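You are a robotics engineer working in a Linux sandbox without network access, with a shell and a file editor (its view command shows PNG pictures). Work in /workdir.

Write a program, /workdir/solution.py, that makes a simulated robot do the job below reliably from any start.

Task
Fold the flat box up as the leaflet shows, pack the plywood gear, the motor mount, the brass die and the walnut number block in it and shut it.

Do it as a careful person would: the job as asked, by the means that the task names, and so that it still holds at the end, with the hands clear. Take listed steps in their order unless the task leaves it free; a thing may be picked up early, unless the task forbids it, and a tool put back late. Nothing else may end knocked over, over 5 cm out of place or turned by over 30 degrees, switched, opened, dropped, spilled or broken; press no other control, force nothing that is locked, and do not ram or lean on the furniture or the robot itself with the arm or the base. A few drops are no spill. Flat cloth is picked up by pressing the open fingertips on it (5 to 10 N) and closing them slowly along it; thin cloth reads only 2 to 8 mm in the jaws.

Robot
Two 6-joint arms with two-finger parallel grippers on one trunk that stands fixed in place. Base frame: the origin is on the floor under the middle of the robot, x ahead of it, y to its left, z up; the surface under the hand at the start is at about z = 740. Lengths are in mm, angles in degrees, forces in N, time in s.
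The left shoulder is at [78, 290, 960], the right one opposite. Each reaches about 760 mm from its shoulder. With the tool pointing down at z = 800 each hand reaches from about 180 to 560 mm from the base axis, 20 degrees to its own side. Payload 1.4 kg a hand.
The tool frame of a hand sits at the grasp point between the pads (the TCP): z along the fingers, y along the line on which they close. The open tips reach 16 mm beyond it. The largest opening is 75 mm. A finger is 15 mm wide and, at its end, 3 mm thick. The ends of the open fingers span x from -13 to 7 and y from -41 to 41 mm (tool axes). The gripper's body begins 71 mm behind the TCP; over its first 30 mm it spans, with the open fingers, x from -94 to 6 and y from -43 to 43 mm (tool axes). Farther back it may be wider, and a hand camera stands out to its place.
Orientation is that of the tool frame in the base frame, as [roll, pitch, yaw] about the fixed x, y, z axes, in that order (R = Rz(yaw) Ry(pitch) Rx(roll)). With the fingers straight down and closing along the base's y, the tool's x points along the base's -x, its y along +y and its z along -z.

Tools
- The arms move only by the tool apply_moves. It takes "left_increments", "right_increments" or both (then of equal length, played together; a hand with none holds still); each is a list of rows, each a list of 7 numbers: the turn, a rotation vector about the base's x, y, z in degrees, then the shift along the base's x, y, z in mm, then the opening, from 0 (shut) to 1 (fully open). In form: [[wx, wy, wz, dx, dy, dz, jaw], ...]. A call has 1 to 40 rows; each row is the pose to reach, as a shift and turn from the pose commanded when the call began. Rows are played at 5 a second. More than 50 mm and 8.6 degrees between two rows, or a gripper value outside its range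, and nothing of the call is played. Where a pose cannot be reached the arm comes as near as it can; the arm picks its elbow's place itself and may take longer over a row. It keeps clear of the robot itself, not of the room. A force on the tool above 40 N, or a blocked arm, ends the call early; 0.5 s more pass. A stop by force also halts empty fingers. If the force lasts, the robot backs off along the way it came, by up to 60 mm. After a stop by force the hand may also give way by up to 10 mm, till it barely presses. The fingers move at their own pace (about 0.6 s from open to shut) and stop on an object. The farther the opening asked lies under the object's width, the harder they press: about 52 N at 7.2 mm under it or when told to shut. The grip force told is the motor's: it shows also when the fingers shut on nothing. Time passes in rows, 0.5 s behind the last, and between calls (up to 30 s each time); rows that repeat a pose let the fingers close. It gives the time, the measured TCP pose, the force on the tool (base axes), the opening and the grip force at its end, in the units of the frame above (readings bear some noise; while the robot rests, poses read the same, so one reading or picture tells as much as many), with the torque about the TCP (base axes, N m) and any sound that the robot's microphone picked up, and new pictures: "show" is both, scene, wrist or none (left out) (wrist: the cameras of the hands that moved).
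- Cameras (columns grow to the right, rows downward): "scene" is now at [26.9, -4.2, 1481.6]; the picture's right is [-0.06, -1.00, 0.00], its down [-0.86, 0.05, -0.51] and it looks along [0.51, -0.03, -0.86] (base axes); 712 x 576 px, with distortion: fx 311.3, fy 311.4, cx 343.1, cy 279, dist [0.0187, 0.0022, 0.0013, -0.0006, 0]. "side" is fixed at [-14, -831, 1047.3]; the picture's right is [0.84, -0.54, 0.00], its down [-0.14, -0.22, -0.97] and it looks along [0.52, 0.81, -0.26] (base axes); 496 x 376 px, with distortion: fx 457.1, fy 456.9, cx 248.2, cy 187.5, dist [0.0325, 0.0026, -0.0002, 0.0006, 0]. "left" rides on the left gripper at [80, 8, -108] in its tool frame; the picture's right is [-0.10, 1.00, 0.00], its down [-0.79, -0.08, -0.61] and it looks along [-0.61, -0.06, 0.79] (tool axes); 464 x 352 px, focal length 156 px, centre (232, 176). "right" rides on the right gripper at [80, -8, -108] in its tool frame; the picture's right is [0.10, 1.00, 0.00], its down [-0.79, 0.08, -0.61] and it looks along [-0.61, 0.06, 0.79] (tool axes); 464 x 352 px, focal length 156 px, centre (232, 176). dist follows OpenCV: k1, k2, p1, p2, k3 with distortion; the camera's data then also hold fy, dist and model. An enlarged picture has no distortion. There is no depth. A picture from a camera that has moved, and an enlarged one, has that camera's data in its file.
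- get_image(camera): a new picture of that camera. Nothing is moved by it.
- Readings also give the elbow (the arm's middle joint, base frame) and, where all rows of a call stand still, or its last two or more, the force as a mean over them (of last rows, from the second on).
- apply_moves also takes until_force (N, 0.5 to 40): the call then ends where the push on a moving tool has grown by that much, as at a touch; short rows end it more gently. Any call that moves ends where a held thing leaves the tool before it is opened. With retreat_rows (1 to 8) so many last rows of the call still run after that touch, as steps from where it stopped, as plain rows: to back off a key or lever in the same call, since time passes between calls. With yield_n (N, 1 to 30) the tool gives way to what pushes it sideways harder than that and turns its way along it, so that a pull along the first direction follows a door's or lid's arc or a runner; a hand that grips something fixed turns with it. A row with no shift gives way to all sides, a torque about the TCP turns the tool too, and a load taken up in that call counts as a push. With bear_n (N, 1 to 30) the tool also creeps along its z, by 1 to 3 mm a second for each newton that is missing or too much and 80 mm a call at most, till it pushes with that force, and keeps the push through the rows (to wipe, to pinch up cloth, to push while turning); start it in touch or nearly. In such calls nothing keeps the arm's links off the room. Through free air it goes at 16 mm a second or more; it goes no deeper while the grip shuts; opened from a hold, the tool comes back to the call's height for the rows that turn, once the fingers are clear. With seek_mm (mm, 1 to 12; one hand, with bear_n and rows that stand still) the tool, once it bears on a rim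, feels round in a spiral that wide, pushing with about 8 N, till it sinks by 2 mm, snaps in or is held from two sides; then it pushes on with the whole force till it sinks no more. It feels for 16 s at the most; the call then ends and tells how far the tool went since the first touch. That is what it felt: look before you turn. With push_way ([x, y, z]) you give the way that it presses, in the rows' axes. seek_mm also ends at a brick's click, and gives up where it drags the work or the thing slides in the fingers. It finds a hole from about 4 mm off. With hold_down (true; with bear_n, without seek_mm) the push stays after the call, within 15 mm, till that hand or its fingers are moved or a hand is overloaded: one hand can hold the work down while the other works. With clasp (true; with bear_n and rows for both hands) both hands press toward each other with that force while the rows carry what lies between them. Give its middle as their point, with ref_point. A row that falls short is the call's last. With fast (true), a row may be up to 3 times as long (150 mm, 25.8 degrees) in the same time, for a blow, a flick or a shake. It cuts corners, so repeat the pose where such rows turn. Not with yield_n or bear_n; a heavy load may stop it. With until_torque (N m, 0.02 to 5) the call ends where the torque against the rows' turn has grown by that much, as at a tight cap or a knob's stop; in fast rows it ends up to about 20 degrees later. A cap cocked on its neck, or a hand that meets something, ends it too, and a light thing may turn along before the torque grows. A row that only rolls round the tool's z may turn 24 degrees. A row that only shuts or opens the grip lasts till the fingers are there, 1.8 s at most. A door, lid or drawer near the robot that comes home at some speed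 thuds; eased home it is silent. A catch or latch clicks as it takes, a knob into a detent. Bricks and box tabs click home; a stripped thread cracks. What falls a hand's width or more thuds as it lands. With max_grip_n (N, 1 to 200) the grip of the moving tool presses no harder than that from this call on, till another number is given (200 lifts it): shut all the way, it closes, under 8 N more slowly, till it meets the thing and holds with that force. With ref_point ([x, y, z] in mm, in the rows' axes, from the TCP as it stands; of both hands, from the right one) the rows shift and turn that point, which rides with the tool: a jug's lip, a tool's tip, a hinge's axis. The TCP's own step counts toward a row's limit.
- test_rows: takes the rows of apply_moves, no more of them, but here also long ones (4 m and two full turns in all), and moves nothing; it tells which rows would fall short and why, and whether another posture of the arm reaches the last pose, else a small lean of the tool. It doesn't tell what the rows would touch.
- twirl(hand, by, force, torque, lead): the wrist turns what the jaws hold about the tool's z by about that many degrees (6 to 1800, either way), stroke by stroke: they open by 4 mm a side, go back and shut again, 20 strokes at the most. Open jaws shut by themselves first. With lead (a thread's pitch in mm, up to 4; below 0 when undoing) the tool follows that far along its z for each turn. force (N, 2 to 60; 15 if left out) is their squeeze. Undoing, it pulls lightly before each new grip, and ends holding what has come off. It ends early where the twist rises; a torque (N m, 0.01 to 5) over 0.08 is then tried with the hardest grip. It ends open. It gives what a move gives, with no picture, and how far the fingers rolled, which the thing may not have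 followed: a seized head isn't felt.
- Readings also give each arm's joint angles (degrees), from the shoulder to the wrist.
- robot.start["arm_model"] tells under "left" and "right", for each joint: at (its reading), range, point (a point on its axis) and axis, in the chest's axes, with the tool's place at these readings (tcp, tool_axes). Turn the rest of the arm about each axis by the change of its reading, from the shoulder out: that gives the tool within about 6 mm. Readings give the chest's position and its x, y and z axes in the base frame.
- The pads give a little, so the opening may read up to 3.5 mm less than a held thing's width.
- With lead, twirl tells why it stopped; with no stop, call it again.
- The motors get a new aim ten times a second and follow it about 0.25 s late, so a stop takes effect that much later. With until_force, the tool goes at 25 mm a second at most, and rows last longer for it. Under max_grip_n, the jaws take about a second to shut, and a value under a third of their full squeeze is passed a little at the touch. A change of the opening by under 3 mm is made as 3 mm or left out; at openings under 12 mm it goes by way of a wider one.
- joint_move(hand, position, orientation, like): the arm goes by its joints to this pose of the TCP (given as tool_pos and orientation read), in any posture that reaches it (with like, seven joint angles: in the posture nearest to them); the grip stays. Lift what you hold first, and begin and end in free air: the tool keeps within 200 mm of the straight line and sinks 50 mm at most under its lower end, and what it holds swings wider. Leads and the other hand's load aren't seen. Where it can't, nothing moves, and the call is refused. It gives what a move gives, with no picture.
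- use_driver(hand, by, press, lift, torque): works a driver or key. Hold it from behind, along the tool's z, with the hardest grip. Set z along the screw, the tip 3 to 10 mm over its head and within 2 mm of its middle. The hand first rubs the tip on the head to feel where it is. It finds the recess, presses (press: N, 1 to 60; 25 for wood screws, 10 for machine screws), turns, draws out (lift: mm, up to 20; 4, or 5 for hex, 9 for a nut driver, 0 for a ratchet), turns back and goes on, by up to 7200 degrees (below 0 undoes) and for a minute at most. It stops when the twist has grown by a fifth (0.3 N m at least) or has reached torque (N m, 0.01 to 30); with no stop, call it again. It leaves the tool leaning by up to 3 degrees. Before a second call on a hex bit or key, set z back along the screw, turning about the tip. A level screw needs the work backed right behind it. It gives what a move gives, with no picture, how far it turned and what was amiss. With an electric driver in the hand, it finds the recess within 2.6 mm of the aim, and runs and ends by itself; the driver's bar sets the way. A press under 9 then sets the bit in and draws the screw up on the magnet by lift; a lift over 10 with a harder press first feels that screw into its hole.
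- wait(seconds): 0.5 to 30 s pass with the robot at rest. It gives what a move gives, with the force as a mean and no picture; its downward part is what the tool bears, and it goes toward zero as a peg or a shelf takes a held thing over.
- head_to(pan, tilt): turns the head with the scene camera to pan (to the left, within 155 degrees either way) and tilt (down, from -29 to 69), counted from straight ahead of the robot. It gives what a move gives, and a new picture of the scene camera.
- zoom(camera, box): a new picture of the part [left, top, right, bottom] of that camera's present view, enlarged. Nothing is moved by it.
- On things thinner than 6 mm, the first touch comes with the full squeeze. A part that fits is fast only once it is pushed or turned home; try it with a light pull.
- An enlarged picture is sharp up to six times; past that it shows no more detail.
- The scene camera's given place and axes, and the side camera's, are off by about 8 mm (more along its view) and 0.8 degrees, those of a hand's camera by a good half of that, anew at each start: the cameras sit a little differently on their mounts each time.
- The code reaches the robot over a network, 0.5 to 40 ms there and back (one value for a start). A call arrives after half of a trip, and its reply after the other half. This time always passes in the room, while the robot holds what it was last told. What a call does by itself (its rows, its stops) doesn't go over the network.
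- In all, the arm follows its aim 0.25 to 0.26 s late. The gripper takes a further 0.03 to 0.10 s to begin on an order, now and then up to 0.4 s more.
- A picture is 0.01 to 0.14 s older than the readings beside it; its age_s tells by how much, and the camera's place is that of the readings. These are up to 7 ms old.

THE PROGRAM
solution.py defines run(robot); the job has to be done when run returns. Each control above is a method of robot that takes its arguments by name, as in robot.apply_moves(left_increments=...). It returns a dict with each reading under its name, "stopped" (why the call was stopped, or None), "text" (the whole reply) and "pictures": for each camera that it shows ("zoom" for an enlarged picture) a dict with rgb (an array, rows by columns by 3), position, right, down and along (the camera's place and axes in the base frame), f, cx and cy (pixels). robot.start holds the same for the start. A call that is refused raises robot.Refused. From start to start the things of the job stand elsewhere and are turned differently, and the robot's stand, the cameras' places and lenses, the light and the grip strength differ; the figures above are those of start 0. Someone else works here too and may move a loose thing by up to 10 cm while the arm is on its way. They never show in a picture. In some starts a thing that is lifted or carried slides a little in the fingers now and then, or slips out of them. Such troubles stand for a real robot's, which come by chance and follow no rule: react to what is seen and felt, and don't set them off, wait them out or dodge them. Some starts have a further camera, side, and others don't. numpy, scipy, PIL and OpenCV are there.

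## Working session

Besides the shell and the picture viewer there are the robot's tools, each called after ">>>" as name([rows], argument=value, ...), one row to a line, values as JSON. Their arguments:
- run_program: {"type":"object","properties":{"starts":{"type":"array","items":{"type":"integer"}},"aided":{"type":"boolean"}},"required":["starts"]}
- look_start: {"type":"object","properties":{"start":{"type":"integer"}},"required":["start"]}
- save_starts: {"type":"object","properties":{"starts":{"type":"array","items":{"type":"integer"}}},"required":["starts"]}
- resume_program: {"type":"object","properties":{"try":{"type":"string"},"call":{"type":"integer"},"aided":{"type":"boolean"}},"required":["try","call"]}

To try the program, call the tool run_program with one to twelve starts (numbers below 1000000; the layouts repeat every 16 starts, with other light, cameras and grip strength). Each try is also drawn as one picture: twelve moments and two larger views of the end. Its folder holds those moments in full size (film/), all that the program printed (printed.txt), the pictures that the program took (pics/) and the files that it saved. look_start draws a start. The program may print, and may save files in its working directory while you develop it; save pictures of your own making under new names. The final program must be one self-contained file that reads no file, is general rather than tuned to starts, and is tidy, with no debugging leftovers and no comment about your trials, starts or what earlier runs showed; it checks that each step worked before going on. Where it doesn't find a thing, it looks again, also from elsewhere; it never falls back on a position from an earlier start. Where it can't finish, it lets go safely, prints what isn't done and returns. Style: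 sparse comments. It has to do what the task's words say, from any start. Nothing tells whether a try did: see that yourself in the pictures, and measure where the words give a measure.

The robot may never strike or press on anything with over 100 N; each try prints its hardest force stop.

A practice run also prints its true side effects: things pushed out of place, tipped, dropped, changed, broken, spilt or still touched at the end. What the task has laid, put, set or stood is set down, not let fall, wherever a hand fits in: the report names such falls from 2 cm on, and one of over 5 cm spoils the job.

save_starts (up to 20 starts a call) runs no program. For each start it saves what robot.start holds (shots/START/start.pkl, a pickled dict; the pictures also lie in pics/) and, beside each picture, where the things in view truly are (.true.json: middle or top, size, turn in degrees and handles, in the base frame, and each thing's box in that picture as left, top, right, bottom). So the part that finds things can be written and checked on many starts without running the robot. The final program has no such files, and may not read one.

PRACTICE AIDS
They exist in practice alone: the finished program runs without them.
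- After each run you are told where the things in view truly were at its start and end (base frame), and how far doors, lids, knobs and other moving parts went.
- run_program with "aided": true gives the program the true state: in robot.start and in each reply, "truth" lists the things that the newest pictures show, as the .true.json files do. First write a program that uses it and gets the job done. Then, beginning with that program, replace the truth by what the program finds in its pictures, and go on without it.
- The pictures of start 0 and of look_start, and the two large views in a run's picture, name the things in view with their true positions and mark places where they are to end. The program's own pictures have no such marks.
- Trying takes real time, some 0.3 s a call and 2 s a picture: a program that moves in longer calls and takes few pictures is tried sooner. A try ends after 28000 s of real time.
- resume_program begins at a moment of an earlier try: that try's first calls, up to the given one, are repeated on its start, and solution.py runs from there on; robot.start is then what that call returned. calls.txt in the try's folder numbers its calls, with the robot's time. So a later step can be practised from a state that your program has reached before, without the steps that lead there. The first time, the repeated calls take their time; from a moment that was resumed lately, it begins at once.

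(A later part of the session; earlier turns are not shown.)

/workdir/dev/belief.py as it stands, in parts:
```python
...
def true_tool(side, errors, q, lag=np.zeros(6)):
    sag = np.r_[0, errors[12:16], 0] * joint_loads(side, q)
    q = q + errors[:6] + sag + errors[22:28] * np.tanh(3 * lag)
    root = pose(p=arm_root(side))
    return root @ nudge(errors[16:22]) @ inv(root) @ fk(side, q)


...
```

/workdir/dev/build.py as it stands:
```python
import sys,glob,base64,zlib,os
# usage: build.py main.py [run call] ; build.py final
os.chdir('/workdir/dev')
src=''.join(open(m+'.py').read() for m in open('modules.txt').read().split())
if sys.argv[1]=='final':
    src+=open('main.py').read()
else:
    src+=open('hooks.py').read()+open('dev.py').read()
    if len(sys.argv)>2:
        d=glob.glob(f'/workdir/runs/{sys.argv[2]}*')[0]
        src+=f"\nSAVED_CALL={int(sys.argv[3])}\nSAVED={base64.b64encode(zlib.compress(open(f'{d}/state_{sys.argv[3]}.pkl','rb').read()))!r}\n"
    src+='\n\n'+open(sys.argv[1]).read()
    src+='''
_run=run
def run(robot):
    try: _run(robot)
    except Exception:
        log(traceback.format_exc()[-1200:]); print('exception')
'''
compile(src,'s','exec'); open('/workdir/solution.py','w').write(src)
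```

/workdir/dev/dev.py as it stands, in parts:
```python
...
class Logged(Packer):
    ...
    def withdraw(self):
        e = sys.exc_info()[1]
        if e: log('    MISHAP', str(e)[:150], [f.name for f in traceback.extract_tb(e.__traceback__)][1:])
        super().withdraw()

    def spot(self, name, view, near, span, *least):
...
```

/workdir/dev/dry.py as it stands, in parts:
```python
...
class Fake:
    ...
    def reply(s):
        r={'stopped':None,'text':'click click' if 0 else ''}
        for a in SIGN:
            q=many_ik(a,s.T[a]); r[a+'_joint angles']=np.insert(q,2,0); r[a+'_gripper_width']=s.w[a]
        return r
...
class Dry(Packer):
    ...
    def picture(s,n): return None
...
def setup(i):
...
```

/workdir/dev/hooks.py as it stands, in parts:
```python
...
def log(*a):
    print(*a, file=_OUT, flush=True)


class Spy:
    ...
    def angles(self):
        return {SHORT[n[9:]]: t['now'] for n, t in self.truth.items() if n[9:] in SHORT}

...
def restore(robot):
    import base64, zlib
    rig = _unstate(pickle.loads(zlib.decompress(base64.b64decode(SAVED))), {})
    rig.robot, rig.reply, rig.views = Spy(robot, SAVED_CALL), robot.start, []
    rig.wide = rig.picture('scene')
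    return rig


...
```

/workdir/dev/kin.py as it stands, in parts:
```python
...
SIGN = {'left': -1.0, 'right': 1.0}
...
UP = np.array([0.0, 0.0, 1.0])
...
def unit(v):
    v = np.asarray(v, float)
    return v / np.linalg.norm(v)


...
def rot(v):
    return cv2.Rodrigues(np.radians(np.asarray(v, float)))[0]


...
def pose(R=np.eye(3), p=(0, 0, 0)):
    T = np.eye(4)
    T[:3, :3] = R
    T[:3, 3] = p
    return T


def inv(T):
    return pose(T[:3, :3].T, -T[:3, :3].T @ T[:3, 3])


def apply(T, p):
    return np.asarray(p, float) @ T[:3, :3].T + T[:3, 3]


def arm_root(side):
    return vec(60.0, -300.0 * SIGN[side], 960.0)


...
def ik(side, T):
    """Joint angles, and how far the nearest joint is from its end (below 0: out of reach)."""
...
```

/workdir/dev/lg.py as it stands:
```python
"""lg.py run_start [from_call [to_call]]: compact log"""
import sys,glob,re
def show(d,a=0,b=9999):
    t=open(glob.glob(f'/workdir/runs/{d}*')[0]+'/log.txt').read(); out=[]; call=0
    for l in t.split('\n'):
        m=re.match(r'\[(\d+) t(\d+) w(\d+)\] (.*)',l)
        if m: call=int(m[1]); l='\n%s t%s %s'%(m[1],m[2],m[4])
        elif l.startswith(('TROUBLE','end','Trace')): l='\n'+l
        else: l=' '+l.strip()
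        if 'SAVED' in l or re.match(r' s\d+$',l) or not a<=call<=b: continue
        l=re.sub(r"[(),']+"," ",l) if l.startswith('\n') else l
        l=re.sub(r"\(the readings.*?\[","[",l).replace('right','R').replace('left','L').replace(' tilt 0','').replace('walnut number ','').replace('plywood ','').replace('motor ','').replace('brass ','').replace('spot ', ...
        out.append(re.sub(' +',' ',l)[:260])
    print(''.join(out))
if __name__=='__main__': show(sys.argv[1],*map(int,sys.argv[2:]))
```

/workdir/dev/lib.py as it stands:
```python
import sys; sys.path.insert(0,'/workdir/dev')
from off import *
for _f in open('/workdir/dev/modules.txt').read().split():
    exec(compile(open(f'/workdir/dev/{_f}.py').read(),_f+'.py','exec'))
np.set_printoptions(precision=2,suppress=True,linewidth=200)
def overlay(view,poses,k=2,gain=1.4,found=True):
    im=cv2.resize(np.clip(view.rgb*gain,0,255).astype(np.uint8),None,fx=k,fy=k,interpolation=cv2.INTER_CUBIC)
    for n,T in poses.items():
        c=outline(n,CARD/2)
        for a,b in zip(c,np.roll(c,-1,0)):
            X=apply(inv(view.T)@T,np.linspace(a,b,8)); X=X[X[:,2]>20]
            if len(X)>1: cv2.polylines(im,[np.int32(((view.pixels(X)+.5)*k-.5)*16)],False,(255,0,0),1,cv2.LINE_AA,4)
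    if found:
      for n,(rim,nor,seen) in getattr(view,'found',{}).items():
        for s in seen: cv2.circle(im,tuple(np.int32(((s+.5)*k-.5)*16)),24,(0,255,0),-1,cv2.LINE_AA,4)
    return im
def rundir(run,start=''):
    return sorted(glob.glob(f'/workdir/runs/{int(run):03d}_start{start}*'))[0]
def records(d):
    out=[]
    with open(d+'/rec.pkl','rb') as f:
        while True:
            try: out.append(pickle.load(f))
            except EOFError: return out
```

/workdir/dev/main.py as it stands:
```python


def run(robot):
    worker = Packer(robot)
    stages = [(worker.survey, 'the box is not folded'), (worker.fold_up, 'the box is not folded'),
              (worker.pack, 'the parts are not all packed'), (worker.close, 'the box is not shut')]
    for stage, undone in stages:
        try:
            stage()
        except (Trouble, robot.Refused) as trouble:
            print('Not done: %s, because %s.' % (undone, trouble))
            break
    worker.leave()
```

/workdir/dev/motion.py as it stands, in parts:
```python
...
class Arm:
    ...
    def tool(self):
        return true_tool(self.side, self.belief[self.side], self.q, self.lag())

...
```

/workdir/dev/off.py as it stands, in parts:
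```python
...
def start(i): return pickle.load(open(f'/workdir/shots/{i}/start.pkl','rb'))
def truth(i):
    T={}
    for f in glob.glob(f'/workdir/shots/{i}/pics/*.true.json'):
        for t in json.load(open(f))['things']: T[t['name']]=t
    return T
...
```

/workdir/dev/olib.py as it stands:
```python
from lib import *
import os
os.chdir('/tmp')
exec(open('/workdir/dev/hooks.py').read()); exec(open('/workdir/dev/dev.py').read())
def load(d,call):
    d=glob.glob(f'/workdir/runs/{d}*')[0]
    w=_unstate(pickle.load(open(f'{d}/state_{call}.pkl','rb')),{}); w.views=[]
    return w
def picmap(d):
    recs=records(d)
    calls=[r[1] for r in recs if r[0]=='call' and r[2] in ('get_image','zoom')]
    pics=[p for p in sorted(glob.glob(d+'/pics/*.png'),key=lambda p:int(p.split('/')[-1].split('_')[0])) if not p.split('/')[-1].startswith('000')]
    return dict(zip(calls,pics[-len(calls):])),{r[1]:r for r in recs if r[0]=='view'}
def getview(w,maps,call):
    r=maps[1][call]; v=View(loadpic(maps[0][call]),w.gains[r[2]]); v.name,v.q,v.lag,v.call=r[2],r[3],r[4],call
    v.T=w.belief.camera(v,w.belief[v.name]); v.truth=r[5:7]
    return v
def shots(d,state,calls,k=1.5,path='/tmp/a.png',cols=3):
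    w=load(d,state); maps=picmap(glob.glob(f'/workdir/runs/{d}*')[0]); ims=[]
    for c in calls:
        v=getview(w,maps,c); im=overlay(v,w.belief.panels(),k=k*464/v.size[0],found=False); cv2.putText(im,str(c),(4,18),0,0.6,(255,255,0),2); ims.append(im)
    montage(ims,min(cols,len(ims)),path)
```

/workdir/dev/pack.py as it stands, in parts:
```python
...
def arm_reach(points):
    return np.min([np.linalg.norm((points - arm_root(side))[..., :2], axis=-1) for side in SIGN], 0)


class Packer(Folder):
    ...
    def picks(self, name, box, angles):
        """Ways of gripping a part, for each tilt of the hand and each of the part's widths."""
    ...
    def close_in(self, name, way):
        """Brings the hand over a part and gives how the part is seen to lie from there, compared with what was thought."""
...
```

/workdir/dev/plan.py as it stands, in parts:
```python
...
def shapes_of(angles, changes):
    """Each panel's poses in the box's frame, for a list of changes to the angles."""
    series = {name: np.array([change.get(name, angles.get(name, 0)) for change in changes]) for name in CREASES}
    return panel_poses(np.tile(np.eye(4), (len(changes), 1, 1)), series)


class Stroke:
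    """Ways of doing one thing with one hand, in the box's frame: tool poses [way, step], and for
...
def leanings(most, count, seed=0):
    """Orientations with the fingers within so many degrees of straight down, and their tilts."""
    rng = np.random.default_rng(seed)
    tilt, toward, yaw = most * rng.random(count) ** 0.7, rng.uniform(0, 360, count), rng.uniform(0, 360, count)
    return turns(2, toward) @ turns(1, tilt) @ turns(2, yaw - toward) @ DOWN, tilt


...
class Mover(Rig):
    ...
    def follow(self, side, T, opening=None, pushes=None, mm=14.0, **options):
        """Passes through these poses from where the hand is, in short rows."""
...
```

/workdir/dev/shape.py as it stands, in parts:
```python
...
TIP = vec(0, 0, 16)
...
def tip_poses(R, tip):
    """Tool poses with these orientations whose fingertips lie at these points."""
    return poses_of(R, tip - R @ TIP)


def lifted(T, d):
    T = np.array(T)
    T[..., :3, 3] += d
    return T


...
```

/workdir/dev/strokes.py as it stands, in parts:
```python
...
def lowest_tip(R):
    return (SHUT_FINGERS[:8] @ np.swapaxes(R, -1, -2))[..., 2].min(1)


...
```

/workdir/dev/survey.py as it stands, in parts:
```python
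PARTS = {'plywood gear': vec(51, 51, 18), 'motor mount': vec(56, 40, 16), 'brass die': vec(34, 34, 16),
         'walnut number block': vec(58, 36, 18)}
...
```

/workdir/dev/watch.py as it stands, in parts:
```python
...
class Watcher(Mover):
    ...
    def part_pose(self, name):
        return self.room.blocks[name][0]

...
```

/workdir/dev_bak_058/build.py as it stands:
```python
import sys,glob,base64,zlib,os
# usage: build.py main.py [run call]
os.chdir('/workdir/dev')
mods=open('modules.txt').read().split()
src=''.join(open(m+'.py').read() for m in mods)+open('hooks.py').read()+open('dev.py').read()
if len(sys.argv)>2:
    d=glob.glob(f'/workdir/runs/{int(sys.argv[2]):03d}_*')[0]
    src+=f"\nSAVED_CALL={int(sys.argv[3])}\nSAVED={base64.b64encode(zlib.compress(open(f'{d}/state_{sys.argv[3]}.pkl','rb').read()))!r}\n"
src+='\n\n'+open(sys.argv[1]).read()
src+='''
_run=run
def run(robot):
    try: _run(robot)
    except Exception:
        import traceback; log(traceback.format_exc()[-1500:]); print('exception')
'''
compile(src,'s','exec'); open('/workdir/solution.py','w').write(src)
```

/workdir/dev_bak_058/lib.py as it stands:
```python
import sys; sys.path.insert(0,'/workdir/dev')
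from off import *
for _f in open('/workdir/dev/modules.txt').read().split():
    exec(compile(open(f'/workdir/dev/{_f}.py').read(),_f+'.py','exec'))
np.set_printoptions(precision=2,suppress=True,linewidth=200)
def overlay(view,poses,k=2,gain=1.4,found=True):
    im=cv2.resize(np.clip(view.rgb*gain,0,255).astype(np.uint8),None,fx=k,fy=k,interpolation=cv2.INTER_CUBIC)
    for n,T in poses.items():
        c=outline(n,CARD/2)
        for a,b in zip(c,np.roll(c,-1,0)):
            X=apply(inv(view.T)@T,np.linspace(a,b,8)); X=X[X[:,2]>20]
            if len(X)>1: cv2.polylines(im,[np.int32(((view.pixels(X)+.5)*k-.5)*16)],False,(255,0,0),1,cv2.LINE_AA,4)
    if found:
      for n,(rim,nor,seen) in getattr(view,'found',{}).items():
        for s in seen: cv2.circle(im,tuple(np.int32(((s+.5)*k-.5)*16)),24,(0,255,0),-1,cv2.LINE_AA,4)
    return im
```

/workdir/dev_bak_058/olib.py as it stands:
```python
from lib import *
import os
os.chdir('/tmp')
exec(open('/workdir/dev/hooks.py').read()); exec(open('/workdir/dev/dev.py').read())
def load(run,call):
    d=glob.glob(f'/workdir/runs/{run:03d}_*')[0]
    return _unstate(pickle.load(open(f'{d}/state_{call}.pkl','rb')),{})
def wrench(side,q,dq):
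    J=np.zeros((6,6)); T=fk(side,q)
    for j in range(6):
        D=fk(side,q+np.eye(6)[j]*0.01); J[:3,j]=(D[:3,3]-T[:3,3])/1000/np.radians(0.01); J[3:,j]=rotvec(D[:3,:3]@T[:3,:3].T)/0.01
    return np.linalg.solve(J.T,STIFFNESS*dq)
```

```bash
cd /workdir/dev; python3 lg.py 063_start24
```

```text
 locate True [241.1 79.1 97.2] [ 261. 62. -262.]
46 t102 surveyed 256 64 98 e-5 2 -0.4 | leaflet 570 113 gear 338 377 mount 546 525 die 353 568 block 529 393 8018 246 487 9018 428 -527
47 t102 s46 prise side- L 16 16 m52 g0 254,64,98 e-6,3,-0.4 | s- 6/9
55 t123 s54 prise side- L 16 16 m60 g0 252,63,98 e-6,2,-0.3 | s- 24/26
63 t138 s62 prise side- L 16 16 m68 g0 251,62,98 e-6,2,-0.3 | s- 38/39
71 t153 s70 bend side- L 16 8 m76 g0 247,59,98 e-6,2,0.0 | s- 71/71
79 t176 no way for [ prise side+ ]
79 t176 relocate prise side+  places 29s [(191, 18), (191, 18), (190, 18), (189, 18)]
80 t176 s79 carry [380. -60.] 86.0 R 13 27 m86 g0 386,-61,86 e-6,2,0.0 |
89 t227 s88 prise side+ R 8 8 m94 g0 384,-62,86 e-7,2,-0.0 | s+ 18/20
97 t242 s96 prise side+ R 8 8 m102 g0 383,-62,86 e-6,2,-0.0 | s+ 36/36
105 t256 s104 bend side+ R 14 6 m110 g0 385,-63,85 e-7,2,0.2 | s+ 72/72
113 t278 s112 prise top L 7 -1 m119 g0 384,-61,86 e-6,2,0.0 | top 4/1 inner 1/8!
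122 t296 s121 prise top L 7 -1 m127 g0 383,-63,86 e-7,1,-0.6 | top 10/0! inner 1/14!
130 t309 s129 prise top L 7 -1 m135 g0 382,-64,87 e-7,1,-0.2 | front 2/-0 top 13/1! inner 1/20!
138 t322 s137 straighten side+ R 16 16 m142 g0 380,-64,87 e-6,1,-0.5 | top 14/1! inner 3/20!
145 t335 s144 straighten side+ R 16 16 m148 g0 379,-64,86 e-6,2,0.2 | top 15/1! inner 4/20!
151 t342 s150 straighten side- R 12 12 m154 g0 378,-59,86 e-7,2,-0.5 | front 0/0 top 15/1! inner 5/20!
157 t351 s156 straighten side- R 12 12 m160 g0 377,-57,87 e-7,2,-0.3 | top 15/1! inner 5/20!
163 t359 s162 straighten side- R 14 14 m166 g0 375,-56,87 e-7,2,-0.1 | top 15/1! inner 5/20!
169 t367 s168 straighten side+ R 18 18 m172 g0 373,-55,87 e-7,1,0.1 | top 15/1! inner 5/20!
175 t376 s174 sweep back_ear+ R 14 30 m185 g0 374,-55,87 e-6,2,0.1 | top 15/1! inner 6/20! s+ 67/66 be+ 87/86
188 t410 s187 bend side+ R 11 3 fit refused 195 R locate True [408.2 -56. 87.2] [414. -57. 87.] m194 g0 408,-56,87 e-6,1,0.2 | top 15/1! inner 6/20! s+ 72/72
198 t439 s197 sweep back_ear- R 14 30 m208 g0 408,-56,87 e-6,1,-0.7 | top 15/1! inner 6/20! s- 67/66 be- 88/85
211 t477 s210 bend side- R 5 5 m217 g0 409,-51,88 e-6,1,0.0 | top 15/1! inner 6/20! s- 72/72 be- 88/85
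220 t506 s219 sweep front_ear+ L 15 31 m229 g0 409,-51,88 e-6,1,0.0 | top 15/1! inner 6/20! s+ 68/67 fe+ 86/85
232 t539 s231 straighten side+ R 18 18 m236 g0 410,-52,88 e-6,1,0.3 | top 15/1! inner 6/20! s+ 73/72
239 t552 s238 sweep front_ear- L 11 17 m248 g0 410,-52,88 e-6,1,-0.7 | top 15/1! inner 6/20! s- 63/64 fe- 84/84 be- 87/85
251 t591 s250 bend side- R 2 2 >> 254 stop r 23 (R hand): 41 N MISHAP stop r 23 (R hand): 41 N ['bend', 'follow', 'play', 'send', 'send'] fit refused 257 R locate True [358. -59. 90.3] [ 364. -60. -269.] m256 g0 358,-59,90 e-6,1,-0.7 | top 14/1! inner 6/20! s- 69/70
260 t609 s259 straighten side+ L 21 21 m266 g0 362,-61,90 e-6,1,-0.6 | top 15/1! inner 6/20!
269 t633 s268 straighten side- R 15 15 m272 g0 360,-60,91 e-6,0,-0.5 | top 14/1! inner 6/20! s- 72/72
275 t647 s274 straighten side- R 16 16 m278 g0 360,-59,90 e-6,1,0.2 | top 14/1! inner 6/20!
281 t658 no way for [ roll front ]
281 t658 relocate roll front  places 24s [(116, 10), (116, 10), (115, 10), (112, 10)]
282 t658 s281 carry [380. -60.] 80.0 L 16 27 m287 g0 381,-60,81 e-5,1,-0.3 | top 14/1! inner 6/20!
290 t698 s289 roll front L 10 14 MISHAP the front wall does not roll over ['roll'] m330 g0 378,-64,80 e-6,-0,0.1 | front 64/67 top 27/5! inner 10/40!
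333 t759 s332 roll front L 12 14 MISHAP the front wall does not roll over ['roll'] m372 g0 377,-67,80 e-6,0,-0.0 | front 56/59 top 30/6! inner 18/48!
375 t827 s374 roll front L 12 13 MISHAP the front wall does not roll over ['roll'] m417 g1 378,-67,80 e-6,1,-0.1 | front 52/55 top 35/6! inner 28/56!
422 t910 s421 roll front L 16 21 MISHAP the front wall does not roll over ['roll'] m451 g1 375,-69,79 e-6,0,-0.3 | top 38/6! inner 32/56! be+ 87/84
456 t981 s455 roll front L 20 26 fit refused 461 L locate True [373.7 -68.2 78.5] [379. -69. 79.] MISHAP the is not as it was ['roll', 'pin', 'arrive'] m464 g0 374,-68,79 e-6,2,-0.4 | front 55/55 top 37/6! inner 28/56! be+ 87/83
467 t1011 s466 roll front L 16 24 MISHAP the front wall does not roll over ['roll'] m499 g0 374,-70,78 e-6,1,-0.6 | front 52/55 top 32/6! inner 21/56! be+ 87/83!
502 t1065 s501 roll front L 15 13 MISHAP the front wall does not roll over ['roll'] m528 g1 373,-71,78 e-7,0,-0.7 | front 52/55 top 36/6! inner 30/57! be+ 87/83!
533 t1125 s532 roll front L 23 26 fit refused 538 L locate True [373.8 -70.2 78.3] [379. -71. 79.] fit refused 538 L MISHAP the front wall does not roll over ['roll'] m566 g1 374,-70,78 e-6,-0,0.1 | front 51/55 top 36/6! inner 32/57! be+ 87/83
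TROUBLE the front does not come R [ fold_up take take ]
end 1211.4 { back : 0 s- : 72 s+ : 72 inner : 57 be- : 84 be+ : 83 front : 55 top : 6 fe- : 84 lid : 0 fe+ : 85 w- : 0 flap : 0 w+ : 0} 
```

```bash
cd /workdir/runs; for s in 30 24 18 22; do grep -o "^\[[0-9]* t[0-9]* w[0-9]*\]" 063_start$s/log.txt | tail -1; stat -c '%y' 063_start$s/log.txt 063_start$s/solution.py 063_start$s/pics/000_scene.png | cut -c12-19 | tr '\n' ' '; echo; done; for s in 24 30 22; do stat -c '%y' 062_start$s/log.txt 062_start$s/solution.py | cut -c12-19 | tr '\n' ' '; echo; done; cd ../dev; OMP_NUM_THREADS=1 python3 calls.py 063_start18 110 124; OMP_NUM_THREADS=1 python3 calls.py 063_start18 84 90
```

```text
[193 t413 w560]
06:31:00 06:19:45 00:00:00 
[533 t1125 w1630]
06:48:19 06:19:47 00:00:00 
[175 t372 w523]
06:28:41 06:19:46 00:00:00 
[186 t408 w677]
06:31:10 06:19:45 00:00:00 
06:04:05 05:50:36 
06:04:04 05:50:33 
06:04:07 05:50:39 
111 l 5 w0/0 g34 tips [[357, -304, 72], [357, -304, 72]] z [-0.1 -0.8 -0.7] F [-5  2  2] lag [ 0.4 -1.8  1.7 -1.6 -0.8 -1. ] q [20 55 77 -3 88 75] 
113 l 22 w0/0 g34 tips [[348, -294, 68], [348, -294, 68]] z [-0.  -0.8 -0.7] F [-1  0 -1] lag [-0.5  1.9  1.7 -1.7 -0.6 -0.7] q [22 53 81 -5 91 78] 
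116 l 3 w0/0 g34 tips [[360, -306, 70], [360, -306, 70]] z [-0.1 -0.8 -0.7] F [-5  2  0] lag [ 0.2 -1.9  2.1 -1.5  1.   0.9] q [19 56 75 -2 88 75] 
118 l 22 w0/0 g34 tips [[346, -295, 69], [346, -295, 69]] z [-0.1 -0.8 -0.7] F [ 0  1 -1] lag [-0.4  2.   1.5 -1.6 -0.6 -0.9] q [21 53 80 -5 89 76] 
121 l 3 w0/0 g34 tips [[349, -308, 70], [349, -308, 70]] z [-0.1 -0.8 -0.7] F [-4  2  1] lag [ 0.5 -1.7  1.6 -1.3  0.9  0.7] q [20 57 74 -1 88 75] 
123 l 22 w0/0 g34 tips [[354, -293, 71], [354, -293, 71]] z [-0.1 -0.8 -0.7] F [ 0 -1 -2] lag [ 0.4  2.2  0.8 -1.6  0.2  0.6] q [20 53 81 -5 87 74] 
84 r 9 w73/73 g0 tips [[272, -116, 77], [234, -178, 77]] z [ 0.3 -0.2 -0.9] F [-3 -2 -1] lag [-0.1 -1.2  0.5  1.1  0.9 -1.2] q [35 47 73 40 89 -9] 
86 r 8 w73/73 g0 tips [[268, -110, 2], [229, -172, 2]] z [ 0.3 -0.2 -0.9] F [0 1 2] lag [-0.1 -1.1 -1.3  1.6  0.8 -0.6] q [35 53 80 28 89 -8] 
87 r 5 w0/0 g39 tips [[249, -141, 1], [249, -141, 1]] z [ 0.3 -0.2 -0.9] F [0 0 1] lag [-0.1 -1.  -1.3  1.5  0.6 -0.6] q [35 53 80 27 89 -8] 
88 r 3 w0/0 g39 tips [[250, -140, 1], [250, -140, 1]] z [ 0.3 -0.2 -0.9] F [-3 -2  0] lag [-0.2 -1.3  1.  -1.   0.7 -0.7] q [35 53 80 28 89 -8] 
89 r 7 w0/0 g39 tips [[248, -140, 95], [248, -140, 95]] z [ 0.4 -0.2 -0.9] F [-1 -1 -1] lag [-0.3  2.1  0.6 -1.4  0.6 -0.7] q [35 43 74 42 89 -8] 
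```

```bash
cd /workdir/dev; cat > t3.py <<'E'
from olib import *
for d,cs,st in (('063_start30',(143,148,157,176,181,186,191),193),('063_start18',(98,103,108,113,118),175)):
    w=load(d,st); recs=records(glob.glob(f'/workdir/runs/{d}')[0])
    for r in recs:
        if r[0]=='call' and r[1] in cs:
            k,rep,before=r[3:6]; side=[s for s in SIGN if s+'_increments' in k][0]
            rows=np.array(k[side+'_increments']); C=[pose(rot(x[:3])@before[side][:3,:3],before[side][:3,3]+x[3:6]) for x in rows]
            tips=np.array([apply(true_tool(side,w.belief[side],ik(side,c)[0]),TIP) for c in C])
            print(d,r[1],side,'axes z comp',np.round(C[0][2,:3],2),'cmd z',np.round(tips[:,2]-740).astype(int))
shots('063_start18',175,[117,119],k=1.3)
E
OMP_NUM_THREADS=1 python3 t3.py
```

```text
063_start30 143 left axes z comp [-0.5 -0.6 -0.6] cmd z [ 94  94  68  42  35  28  20  13   5   0 -27 -55 -13 -12 -12 -11  16  43  45  52  59  81  88  96 103]
063_start30 148 left axes z comp [-0.6 -0.4 -0.7] cmd z [ 58  39  31  24  17   9   2  -3 -30 -56  -9  -9  -8  -8  18  44  62  69  76  83  91  98 105]
063_start30 157 left axes z comp [-0.5 -0.5 -0.7] cmd z [ 59  40  33  26  18  11   3  -2 -30 -58 -13 -12 -12 -11  16  44  45  52  59  82  89  97 104]
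063_start30 176 right axes z comp [-0.1 -0.8 -0.5] cmd z [ 59  52  44  36  29  21  14   9 -28 -64 -25 -24 -24  12  47  47  54  61  68  75  82  89]
063_start30 181 right axes z comp [-0.1 -0.8 -0.5] cmd z [ 56  55  47  39  32  24  17  12 -23 -57 -20 -19 -19  15  48  48  55  62  69  76  84  91]
063_start30 186 right axes z comp [-0.2 -0.8 -0.6] cmd z [ 54  54  46  38  31  23  15  10 -23 -56 -18 -18 -17  15  48  48  55  62  69  76  83  90]
063_start30 191 right axes z comp [-0.2 -0.8 -0.5] cmd z [ 96  68  41  33  39  32  24  16  11 -21 -53 -17 -17 -16  15  47  47  54  61  68  75  82  89]
063_start18 98 left axes z comp [-0.2 -0.8 -0.6] cmd z [ 90  66  42  35  27  20  12  20  15 -15 -46 -20 -20 -19  11  40  39  46  53  60  68  91  98]
063_start18 103 left axes z comp [-0.2 -0.7 -0.7] cmd z [ 58  41  34  26  19  12  21  16 -15 -46 -20 -19 -18  11  41  39  47  54  61  68  91  99]
063_start18 108 left axes z comp [-0.4 -0.7 -0.5] cmd z [ 60  61  53  46  38  30  23  18 -14 -45 -20 -19 -18  12  43  40  47  54  61  68  75  82]
063_start18 113 left axes z comp [-0.2 -0.7 -0.7] cmd z [ 59  43  36  28  21  13  22  17 -13 -42 -18 -18 -17  12  41  39  46  53  60  67  91  98]
063_start18 118 left axes z comp [-0.2 -0.7 -0.7] cmd z [ 59  42  35  27  20  13  21  16 -13 -42 -17 -17 -16  13  42  40  47  54  61  68  92  99]
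```

View /tmp/a.png

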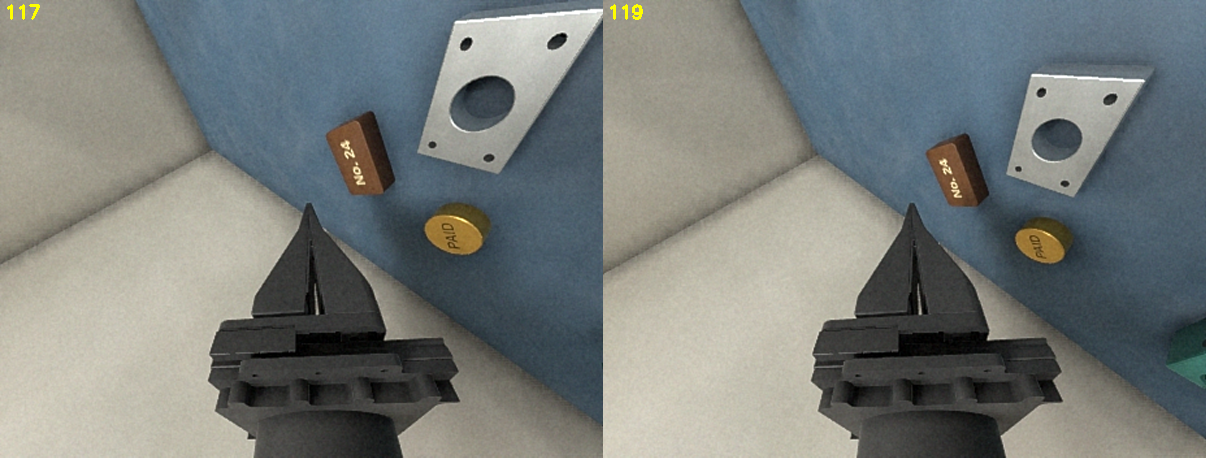

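```bash
cd /workdir/dev; cat e2.py | head -30; cat > e3.py <<'E'
def trial(w, name, keep, press, mm, tag):
    box, T = w.belief.box(), w.part_pose(name)
    d = unit((arm_root('left') - T[:3, 3]) * (1, 1, 0)) if tag[0] != 'o' else -unit((arm_root('left') - T[:3, 3]) * (1, 1, 0))
    shift = box[:3, :3].T @ d * 20
    R = leanings(72, 8000, 4)[0]; R = R[keep(np.abs(R[:, 2]))]
    S = tip_poses(R, apply(inv(box) @ T, PARTS[name] * UP) - lowest_tip(R)[:, None] * UP - 0.25 * shift)
    end = lifted(S, shift)
    S = np.stack([lifted(S, 50 * UP), lifted(S, 5 * UP), S, S, S, end, end, end, lifted(end, 50 * UP)], 1)
    ways = w.room.ways(Stroke(S, 0, shapes_of(w.belief.angles(), [{}]), [0, 0, 0, press, press, press, press, 0, 0]), box, touched=(name,))
    if not ways: return log(tag, 'no way')
    way = ways[0]
    try:
        P = w.close_in(name, way) @ box @ way.T
        a = np.array(w.robot.truth[name]['centre'])
        w.follow(way.side, P[:5], 0, way.pushes[:5], mm=8); f1 = w.reply[way.side + '_contact_force']; z1 = apply(w.arms[way.side].tool(), TIP)
        w.follow(way.side, P[5:7], 0, way.pushes[5:7], mm=mm); f2 = w.reply[way.side + '_contact_force']; z2 = apply(w.arms[way.side].tool(), TIP)
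        w.follow(way.side, P[7:], 0, way.pushes[7:], mm=8)
        w.spot(name, w.picture(way.side), w.part_pose(name)[:3, 3], 40, 0.6)
        log(tag, way.side, 'zc', np.round(P[0][2, :3], 2).tolist(), 'F', f1, f2, 'tip', z1, z2 - z1, 'moved', np.array(w.robot.truth[name]['centre']) - a)
    except Mishap as e:
        w.withdraw()


def run(robot):
    w = restore(robot); n = 'walnut number block'
    trial(w, n, lambda z: (z[:, 0] < 0.25) & (np.abs(z[:, 2] - 0.68) < 0.05), 6, 3, 'roll48 slow')
    trial(w, n, lambda z: (z[:, 1] < 0.12) & (z[:, 2] < 0.85), 6, 3, 'pitch slow')
    trial(w, n, lambda z: (z[:, 0] < 0.3) & (z[:, 2] < 0.5), 6, 3, 'roll62 slow')
    trial(w, n, lambda z: (z[:, 1] < 0.12) & (z[:, 2] < 0.85), 6, 3, 'out pitch')
    trial(w, n, lambda z: (z[:, 0] < 0.25) & (np.abs(z[:, 2] - 0.68) < 0.05), 3, 3, 'roll48 3N')
    trial(w, n, lambda z: (z[:, 0] < 0.25) & (np.abs(z[:, 2] - 0.68) < 0.05), 10, 3, 'roll48 10N')
    trial(w, n, lambda z: (z[:, 1] < 0.12) & (z[:, 2] < 0.85), 3, 8, 'pitch 3N fast')
E
python3 build.py e3.py 063_start18 115
```

```text
def run(robot):
    w = restore(robot)
    for make, most in ((bend_stroke, 26), (overbend_stroke, 28)):
        w.steps, w.began = Counter(w.tries), 0
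        found = w.plan([[make(w.belief.angles(), 'side-', most)]], w.belief.box())
        way = found[1]
        def action(way):
            T = w.arrive(way)
            w.follow(way.side, T[:-4], way.opening[:-4], way.pushes[:-4], max_grip_n=200)
            w.picture('scene'); log(w.robot.angles()['side-'], w.arms[way.side].width, way.opening[-5], w.reply[way.side + '_grip_force'])
            w.robot.wait(seconds=8)
            snap(w, 'held', (0, -86, 20), 120)
            w.follow(way.side, T[-4:], way.opening[-4:], way.pushes[-4:])
        w.attempt(action, {'side-': (70, 10)}, way)
    w.steps = Counter(w.tries)
    goal = box_pose(380, -60, 80)
    for i in range(2):
        way = w.room.ways(slide_stroke(w.belief.angles()), np.array([blend(w.belief.box(), goal, t) for t in (0, 0, 0, 0.25, 0.5, 0.75, 1, 1, 1)]))[0]
        def carry(way, goal):
            w.carry(way, goal); log('reached', w.belief['box'])
        w.attempt(carry, {}, way, goal)
        goal = box_pose(360, -20, 50)
```

>>> resume_program(try="063_start18", call=115, aided=true)

```text
start 18: the program ran to its end; ended at 373 s after 42 calls; force stops 0; side effects: none; picture: runs/064_start18/film.png
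truly, at the start (base frame, mm): flat box middle [268.0, -203.0, 741.0], turned 160.0 degrees; plywood gear middle [465.0, -12.0, 749.0], turned -94.0 degrees; flat box inside top [267.0, -205.0, 743.0], turned 160.0 degrees; motor mount middle [577.0, 38.0, 748.0], turned 51.0 degrees; brass die middle [614.0, 110.0, 748.0], turned -97.0 degrees; walnut number block middle [670.0, 26.0, 749.0], turned -101.0 degrees; flat box left side middle [373.0, -242.0, 741.0], turned to 0.0 degrees (shut 90.0, open 0.0); flat box left back ear middle [336.0, -342.0, 741.0], turned to 0.0 degrees (shut 90.0, open 0.0); box leaflet middle [525.0, -403.0, 873.0], turned -127.0 degrees; flat box left front ear middle [410.0, -141.0, 741.0], turned to -0.0 degrees (shut 90.0, open 0.0); flat box back wall middle [231.0, -304.0, 741.0], turned to -0.0 degrees (shut 90.0, open 0.0); flat box inner wall middle [325.0, -49.0, 741.0], turned to -0.0 degrees (shut 90.0, open 0.0); flat box front wall middle [305.0, -103.0, 741.0], turned to -0.0 degrees (shut 90.0, open 0.0); flat box wall top middle [315.0, -76.0, 741.0], turned to -0.0 degrees (shut 90.0, open 0.0); carriage middle [523.0, 163.0, 754.0], turned -124.0 degrees; flat box left lid wing middle [290.0, -438.0, 741.0], turned to 0.0 degrees (shut 90.0, open 0.0)
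truly, at the end (base frame, mm): flat box middle [258.0, -197.0, 741.0], turned 162.0 degrees; plywood gear middle [519.0, -78.0, 749.0], turned -92.0 degrees; flat box inside top [258.0, -199.0, 743.0], turned 162.0 degrees; motor mount middle [577.0, 38.0, 748.0], turned 51.0 degrees; brass die middle [614.0, 110.0, 748.0], turned -97.0 degrees; walnut number block middle [656.0, 36.0, 749.0], turned -101.0 degrees; carriage middle [523.0, 163.0, 754.0], turned -124.0 degrees; flat box left back ear middle [316.0, -328.0, 766.0], turned to 0.1 degrees (shut 90.0, open 0.0); box leaflet middle [525.0, -403.0, 873.0], turned -127.0 degrees; flat box left side middle [348.0, -226.0, 766.0], turned to 71.5 degrees (shut 90.0, open 0.0); flat box left lid wing middle [290.0, -431.0, 742.0], turned to 0.1 degrees (shut 90.0, open 0.0); flat box back wall middle [226.0, -299.0, 742.0], turned to 0.0 degrees (shut 90.0, open 0.0); flat box left front ear middle [381.0, -124.0, 766.0], turned to 0.0 degrees (shut 90.0, open 0.0); flat box lid middle [195.0, -396.0, 742.0], turned to -0.0 degrees (shut 90.0, open 0.0); flat box inner wall middle [308.0, -40.0, 742.0], turned to -0.0 degrees (shut 90.0, open 0.0); flat box front wall middle [291.0, -95.0, 742.0], turned to 0.1 degrees (shut 90.0, open 0.0)
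truly, parts that move: flat box left side turns from 90 (shut) to 0 (open) degrees: 0 at the start, 0 to 121.8 on the way, 71.5 at the end; flat box left back ear turns from 90 (shut) to 0 (open) degrees: 0 at the start, 0 to 0.1 on the way, 0.1 at the end; flat box left front ear turns from 90 (shut) to 0 (open) degrees: -0 at the start, -0 to -0 on the way, 0 at the end; flat box back wall turns from 90 (shut) to 0 (open) degrees: -0 at the start, -0 to 0.1 on the way, 0 at the end; flat box inner wall turns from 90 (shut) to 0 (open) degrees: -0 at the start, -0 to -0 on the way, -0 at the end; flat box front wall turns from 90 (shut) to 0 (open) degrees: -0 at the start, -0 to 0.3 on the way, 0.1 at the end; flat box wall top turns from 90 (shut) to 0 (open) degrees: -0 at the start, -0 to -0 on the way, -0 at the end; flat box left lid wing turns from 90 (shut) to 0 (open) degrees: 0 at the start, 0 to 0.1 on the way, 0.1 at the end
```

```bash
cd /workdir; grep -v "spot\|SAVED" $(ls -d runs/* | tail -1)/log.txt | cut -c1-220
```

```text
roll48 slow left zc [-0.02, 0.75, -0.66] F [-2.7, 0.7, 6.6] [3.9, -1.8, 3.2] tip [662.2  47.4 756.2] [-16.5   7.7   1.4] moved [-1.  0.  0.]
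pitch slow left zc [-0.74, 0.05, -0.68] F [-1.5, 1.4, 8.5] [0.8, -0.7, 2.2] tip [664.3  49.3 758.3] [-33.5  14.9 -18.7] moved [0. 0. 0.]
    MISHAP the walnut number block has been moved ['close_in']
    MISHAP the walnut number block has been moved ['close_in']
roll48 3N left zc [-0.02, 0.75, -0.66] F [-3.6, 0.7, 3.6] [3.5, -1.8, 0.1] tip [662.9  45.7 756.7] [-18.6   9.3  -2. ] moved [0. 0. 0.]
roll48 10N left zc [-0.02, 0.75, -0.66] F [-5.8, 2.3, 11.0] [4.2, -2.2, 5.0] tip [662.7  44.9 753.5] [-17.6   8.3   3.3] moved [0. 0. 0.]
pitch 3N fast left zc [-0.74, 0.05, -0.68] F [-0.4, 0.0, 4.4] [3.7, -2.5, -1.2] tip [660.7  44.9 758.8] [-28.8  14.3 -17.2] moved [0. 0. 0.]
```

```bash
cd /workdir/dev; cat > t3.py <<'E'
from lib import *
import dry
for i in range(16):
    w=dry.setup(i); parts={n:w.room.blocks[n] for n in PARTS if n in w.room.blocks}; out=[]
    for n in parts:
        res=[]
        for alone in (0,1):
            if alone:
                for m in parts:
                    if m!=n: del w.room.blocks[m]
            ps=[(p[0].score,pitch,p[0].side[0],p[0].q[1][2]) for pitch,width,p in w.picks(n,w.belief.box(),w.belief.angles()) if p]
            res.append('%.0f(%d%s q%.0f)'%max(ps) if ps else '--')
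            w.room.blocks.update(parts)
        d=arm_reach(w.part_pose(n)[:3,3])
        if d>600 or '--' in res: out.append('%s %.0f,%.0f r%.0f %s'%(n.split()[-1],*w.part_pose(n)[:2,3],d,'/'.join(res)))
    print(i,len(parts),' | '.join(out),flush=True)
E
OMP_NUM_THREADS=1 python3 t3.py
```

```text
0 4 gear 698,20 r697 --/-- | mount 769,-110 r734 --/-- | die 742,139 r701 --/--
1 4 
2 4 block 670,26 r669 --/--
3 4 
4 4 block 715,-1 r720 --/--
5 4 mount 684,187 r634 --/-- | die 739,56 r722 --/--
6 4 mount 688,167 r642 --/-10(-45l q49) | block 611,50 r605 2(-35l q57)/2(-35l q57)
7 4 gear 701,-64 r683 --/-- | mount 635,-3 r647 --/--
8 4 
9 4 
10 4 mount 667,-63 r652 --/-- | block 675,75 r655 --/--
11 4 
12 4 mount 647,228 r591 --/-- | die 655,27 r655 -10(-45l q48)/-10(-45l q48)
13 4 mount 658,96 r632 --/-- | die 707,-123 r671 --/--
14 4 gear 702,155 r658 -14(-45l q45)/-14(-45l q45) | block 713,-9 r715 --/--
15 4 die 656,-37 r651 -9(-45r q53)/-9(-45r q53) | block 710,95 r682 --/--
```

```bash
cd /workdir/dev; cat > t3.py <<'E'
from olib import *
rows=[]
for d in sorted(glob.glob('/workdir/runs/06[23]_*')):
    for r in records(d):
        if r[0]=='call' and r[2]=='apply_moves':
            for s in SIGN:
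                if s+'_increments' in r[3]:
                    q=r[4][s+'_joint angles']; F=np.array(r[4][s+'_contact_force'])
                    if q[3]<56: rows.append((q[3],np.hypot(*F[:2]),F[2],d[-11:],r[1],bool(r[4]['stopped'])))
for x in sorted(rows)[:24]: print('%.0f Fh %.0f Fz %.0f %s %d %s'%x)
E
OMP_NUM_THREADS=1 python3 t3.py; OMP_NUM_THREADS=1 python3 calls.py 063_start22 140 153 | cut -c1-200;  OMP_NUM_THREADS=1 python3 calls.py 063_start30 196 202 | cut -c1-200; grep -n "arm_model" -r ../dev/*.py | head -2; python3 -c "
from off import *
m=start(0)['arm_model']['right']
print([(j['range']) for j in m['joints']] if 'joints' in m else m)" | cut -c1-600
```

```text
35 Fh 2 Fz -2 063_start22 153 False
36 Fh 4 Fz 1 063_start22 149 False
38 Fh 1 Fz -2 062_start22 88 False
38 Fh 1 Fz -2 063_start30 164 False
40 Fh 7 Fz 0 063_start22 140 False
40 Fh 7 Fz 0 062_start22 84 False
40 Fh 1 Fz 3 063_start22 152 False
40 Fh 1 Fz 4 063_start22 151 False
42 Fh 3 Fz 2 063_start22 143 False
42 Fh 1 Fz 2 063_start22 142 True
42 Fh 1 Fz -2 063_start22 144 False
43 Fh 1 Fz 2 062_start22 86 False
43 Fh 1 Fz 1 063_start30 162 False
43 Fh 1 Fz 3 062_start22 87 False
43 Fh 1 Fz 1 063_start30 163 False
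44 Fh 6 Fz 0 063_start30 160 False
45 Fh 6 Fz 1 062_start22 72 False
45 Fh 5 Fz 1 062_start30 102 False
45 Fh 7 Fz 0 063_start30 194 False
47 Fh 8 Fz 0 062_start22 61 False
48 Fh 1 Fz -2 062_start22 76 False
49 Fh 1 Fz -3 063_start30 198 False
49 Fh 0 Fz -3 062_start22 65 False
50 Fh 6 Fz 0 063_start22 128 False
140 l 15 w62/62 g0 tips [[469, 42, 72], [445, -16, 72]] z [ 0.7 -0.3 -0.7] F [-6  2  0] lag [ 0.1 -2.1  2.   0.9 -1.1 -0.7] q [ 16  69  40  33 111  24] 
142 l 7 w62/62 g0 tips [[471, 42, 4], [448, -15, 3]] z [ 0.7 -0.3 -0.7] F [-1  0  2] lag [-0.2 -2.2 -0.2  1.  -0.9 -0.7] q [ 16  76  42  24 112  24] stopped in row 7 (left hand): 
143 l 3 w75/75 g0 tips [[474, 50, 4], [447, -19, 3]] z [ 0.7 -0.2 -0.7] F [-2  1  2] lag [ 0.   0.1  0.   0.5  0.4 -0.2] q [ 16  76  42  24 112  24] 
144 l 7 w75/75 g0 tips [[466, 52, 100], [439, -18, 100]] z [ 0.7 -0.3 -0.7] F [ 0  1 -2] lag [-0.3  2.   1.  -0.9 -0.7 -0.6] q [ 17  65  42  35 113  25] 
148 joint_move
149 l 3 w62/62 g0 tips [[474, 40, 71], [451, -17, 71]] z [ 0.7 -0.3 -0.7] F [-4  1  1] lag [ 0.3 -1.7  1.4  0.7  0.8  0.5] q [ 16  71  36  34 111  23] 
151 l 7 w62/62 g0 tips [[475, 43, 3], [451, -14, 2]] z [ 0.7 -0.3 -0.7] F [-1 -1  4] lag [ 0.3 -1.8 -0.9  1.6  0.7  0.4] q [ 16  77  40  25 111  23] 
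152 l 5 w39/0 g58 tips [[471, 31, 2], [456, -5, 2]] z [ 0.7 -0.3 -0.7] F [-1  0  3] lag [ 0.3 -1.7 -1.   1.3  0.4  0.3] q [ 16  77  40  25 111  23] 
153 l 6 w39/0 g58 tips [[471, 31, 69], [456, -5, 69]] z [ 0.7 -0.3 -0.7] F [ 2 -1 -2] lag [ 0.2  2.5  1.6 -1.   0.5  0.3] q [ 16  72  35  35 111  23] 
196 r 8 w58/58 g0 tips [[353, -66, 1], [346, -124, 2]] z [ 0.7 -0.1 -0.7] F [1 0 2] lag [-0.4 -1.6 -0.9  1.3 -0.7 -0.8] q [23 71 52 12 85 -4] 
197 r 5 w35/0 g55 tips [[354, -78, 2], [349, -113, 2]] z [ 0.7 -0.1 -0.7] F [0 0 3] lag [-0.4 -1.6 -0.6  0.3 -0.7 -0.8] q [23 71 52 11 85 -4] 
198 r 6 w35/0 g54 tips [[354, -79, 76], [350, -114, 76]] z [ 0.7 -0.1 -0.7] F [ 1 -1 -3] lag [-0.5  2.5  1.1 -0.9 -0.6 -0.8] q [23 64 49 21 85 -4] 
199 r 28 w35/0 g55 tips [[-288, -346, 89], [-324, -346, 89]] z [ 0.  -0.7 -0.7] F [0 0 1] lag [ 0.4 -0.7 -0.8  1.6  0.8  0.7] q [-58   7 140 -13  87  -4] 
200 r 9 w0/0 g40 tips [[-306, -348, 47], [-306, -348, 47]] z [ 0.  -0.7 -0.7] F [0 1 2] lag [  0.5 -11.2  -1.5  12.5   0.9   0.7] q [-58  16 144 -26  87  -4] stopped in row 5 (right hand):
201 r 3 w0/0 g41 tips [[-307, -348, 46], [-307, -348, 46]] z [-0.  -0.7 -0.7] F [0 0 0] lag [ 0.1  0.3  0.2 -0.1  0.1  0.2] q [-58  16 144 -26  87  -4] 
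202 r 4 w0/0 g40 tips [[-306, -342, 99], [-306, -342, 99]] z [-0.  -0.7 -0.7] F [ 1  0 -2] lag [ 0.2  1.2  1.1 -2.6  0.2  0.3] q [-58   4 143 -14  87  -4] 
{'at': [21.52, 21.45, 0.0, 85.83, 72.49, 89.32, 21.05], 'range': [[-148.0, 173.0], [-88.0, 118.0], [0.0, 0.0], [2.0, 175.0], [-88.0, 88.0], [2.0, 178.0], [-118.0, 118.0]], 'point': [[60.0, -300.0, -40.9], [78.6, -292.6, 0.0], [78.6, -292.6, 0.0], [168.4, -257.2, 245.7], [402.6, -164.9, 230.2], [439.7, -150.3, 156.4], [402.9, -164.4, 120.9]], 'axis': [[0.0, 0.0, 1.0], [-0.3668, 0.9303, 0.0], [0.0, 0.0, 0.0], [-0.3668, 0.9303, 0.0], [-0.3668, 0.9303, 0.0], [-0.9303, -0.3668, -0.004], [-0.0006, 0.0125, -0.9999]], 'slides': [False, False, False, False, False, False, False], 'tcp': [358.8, -163.1, 
```

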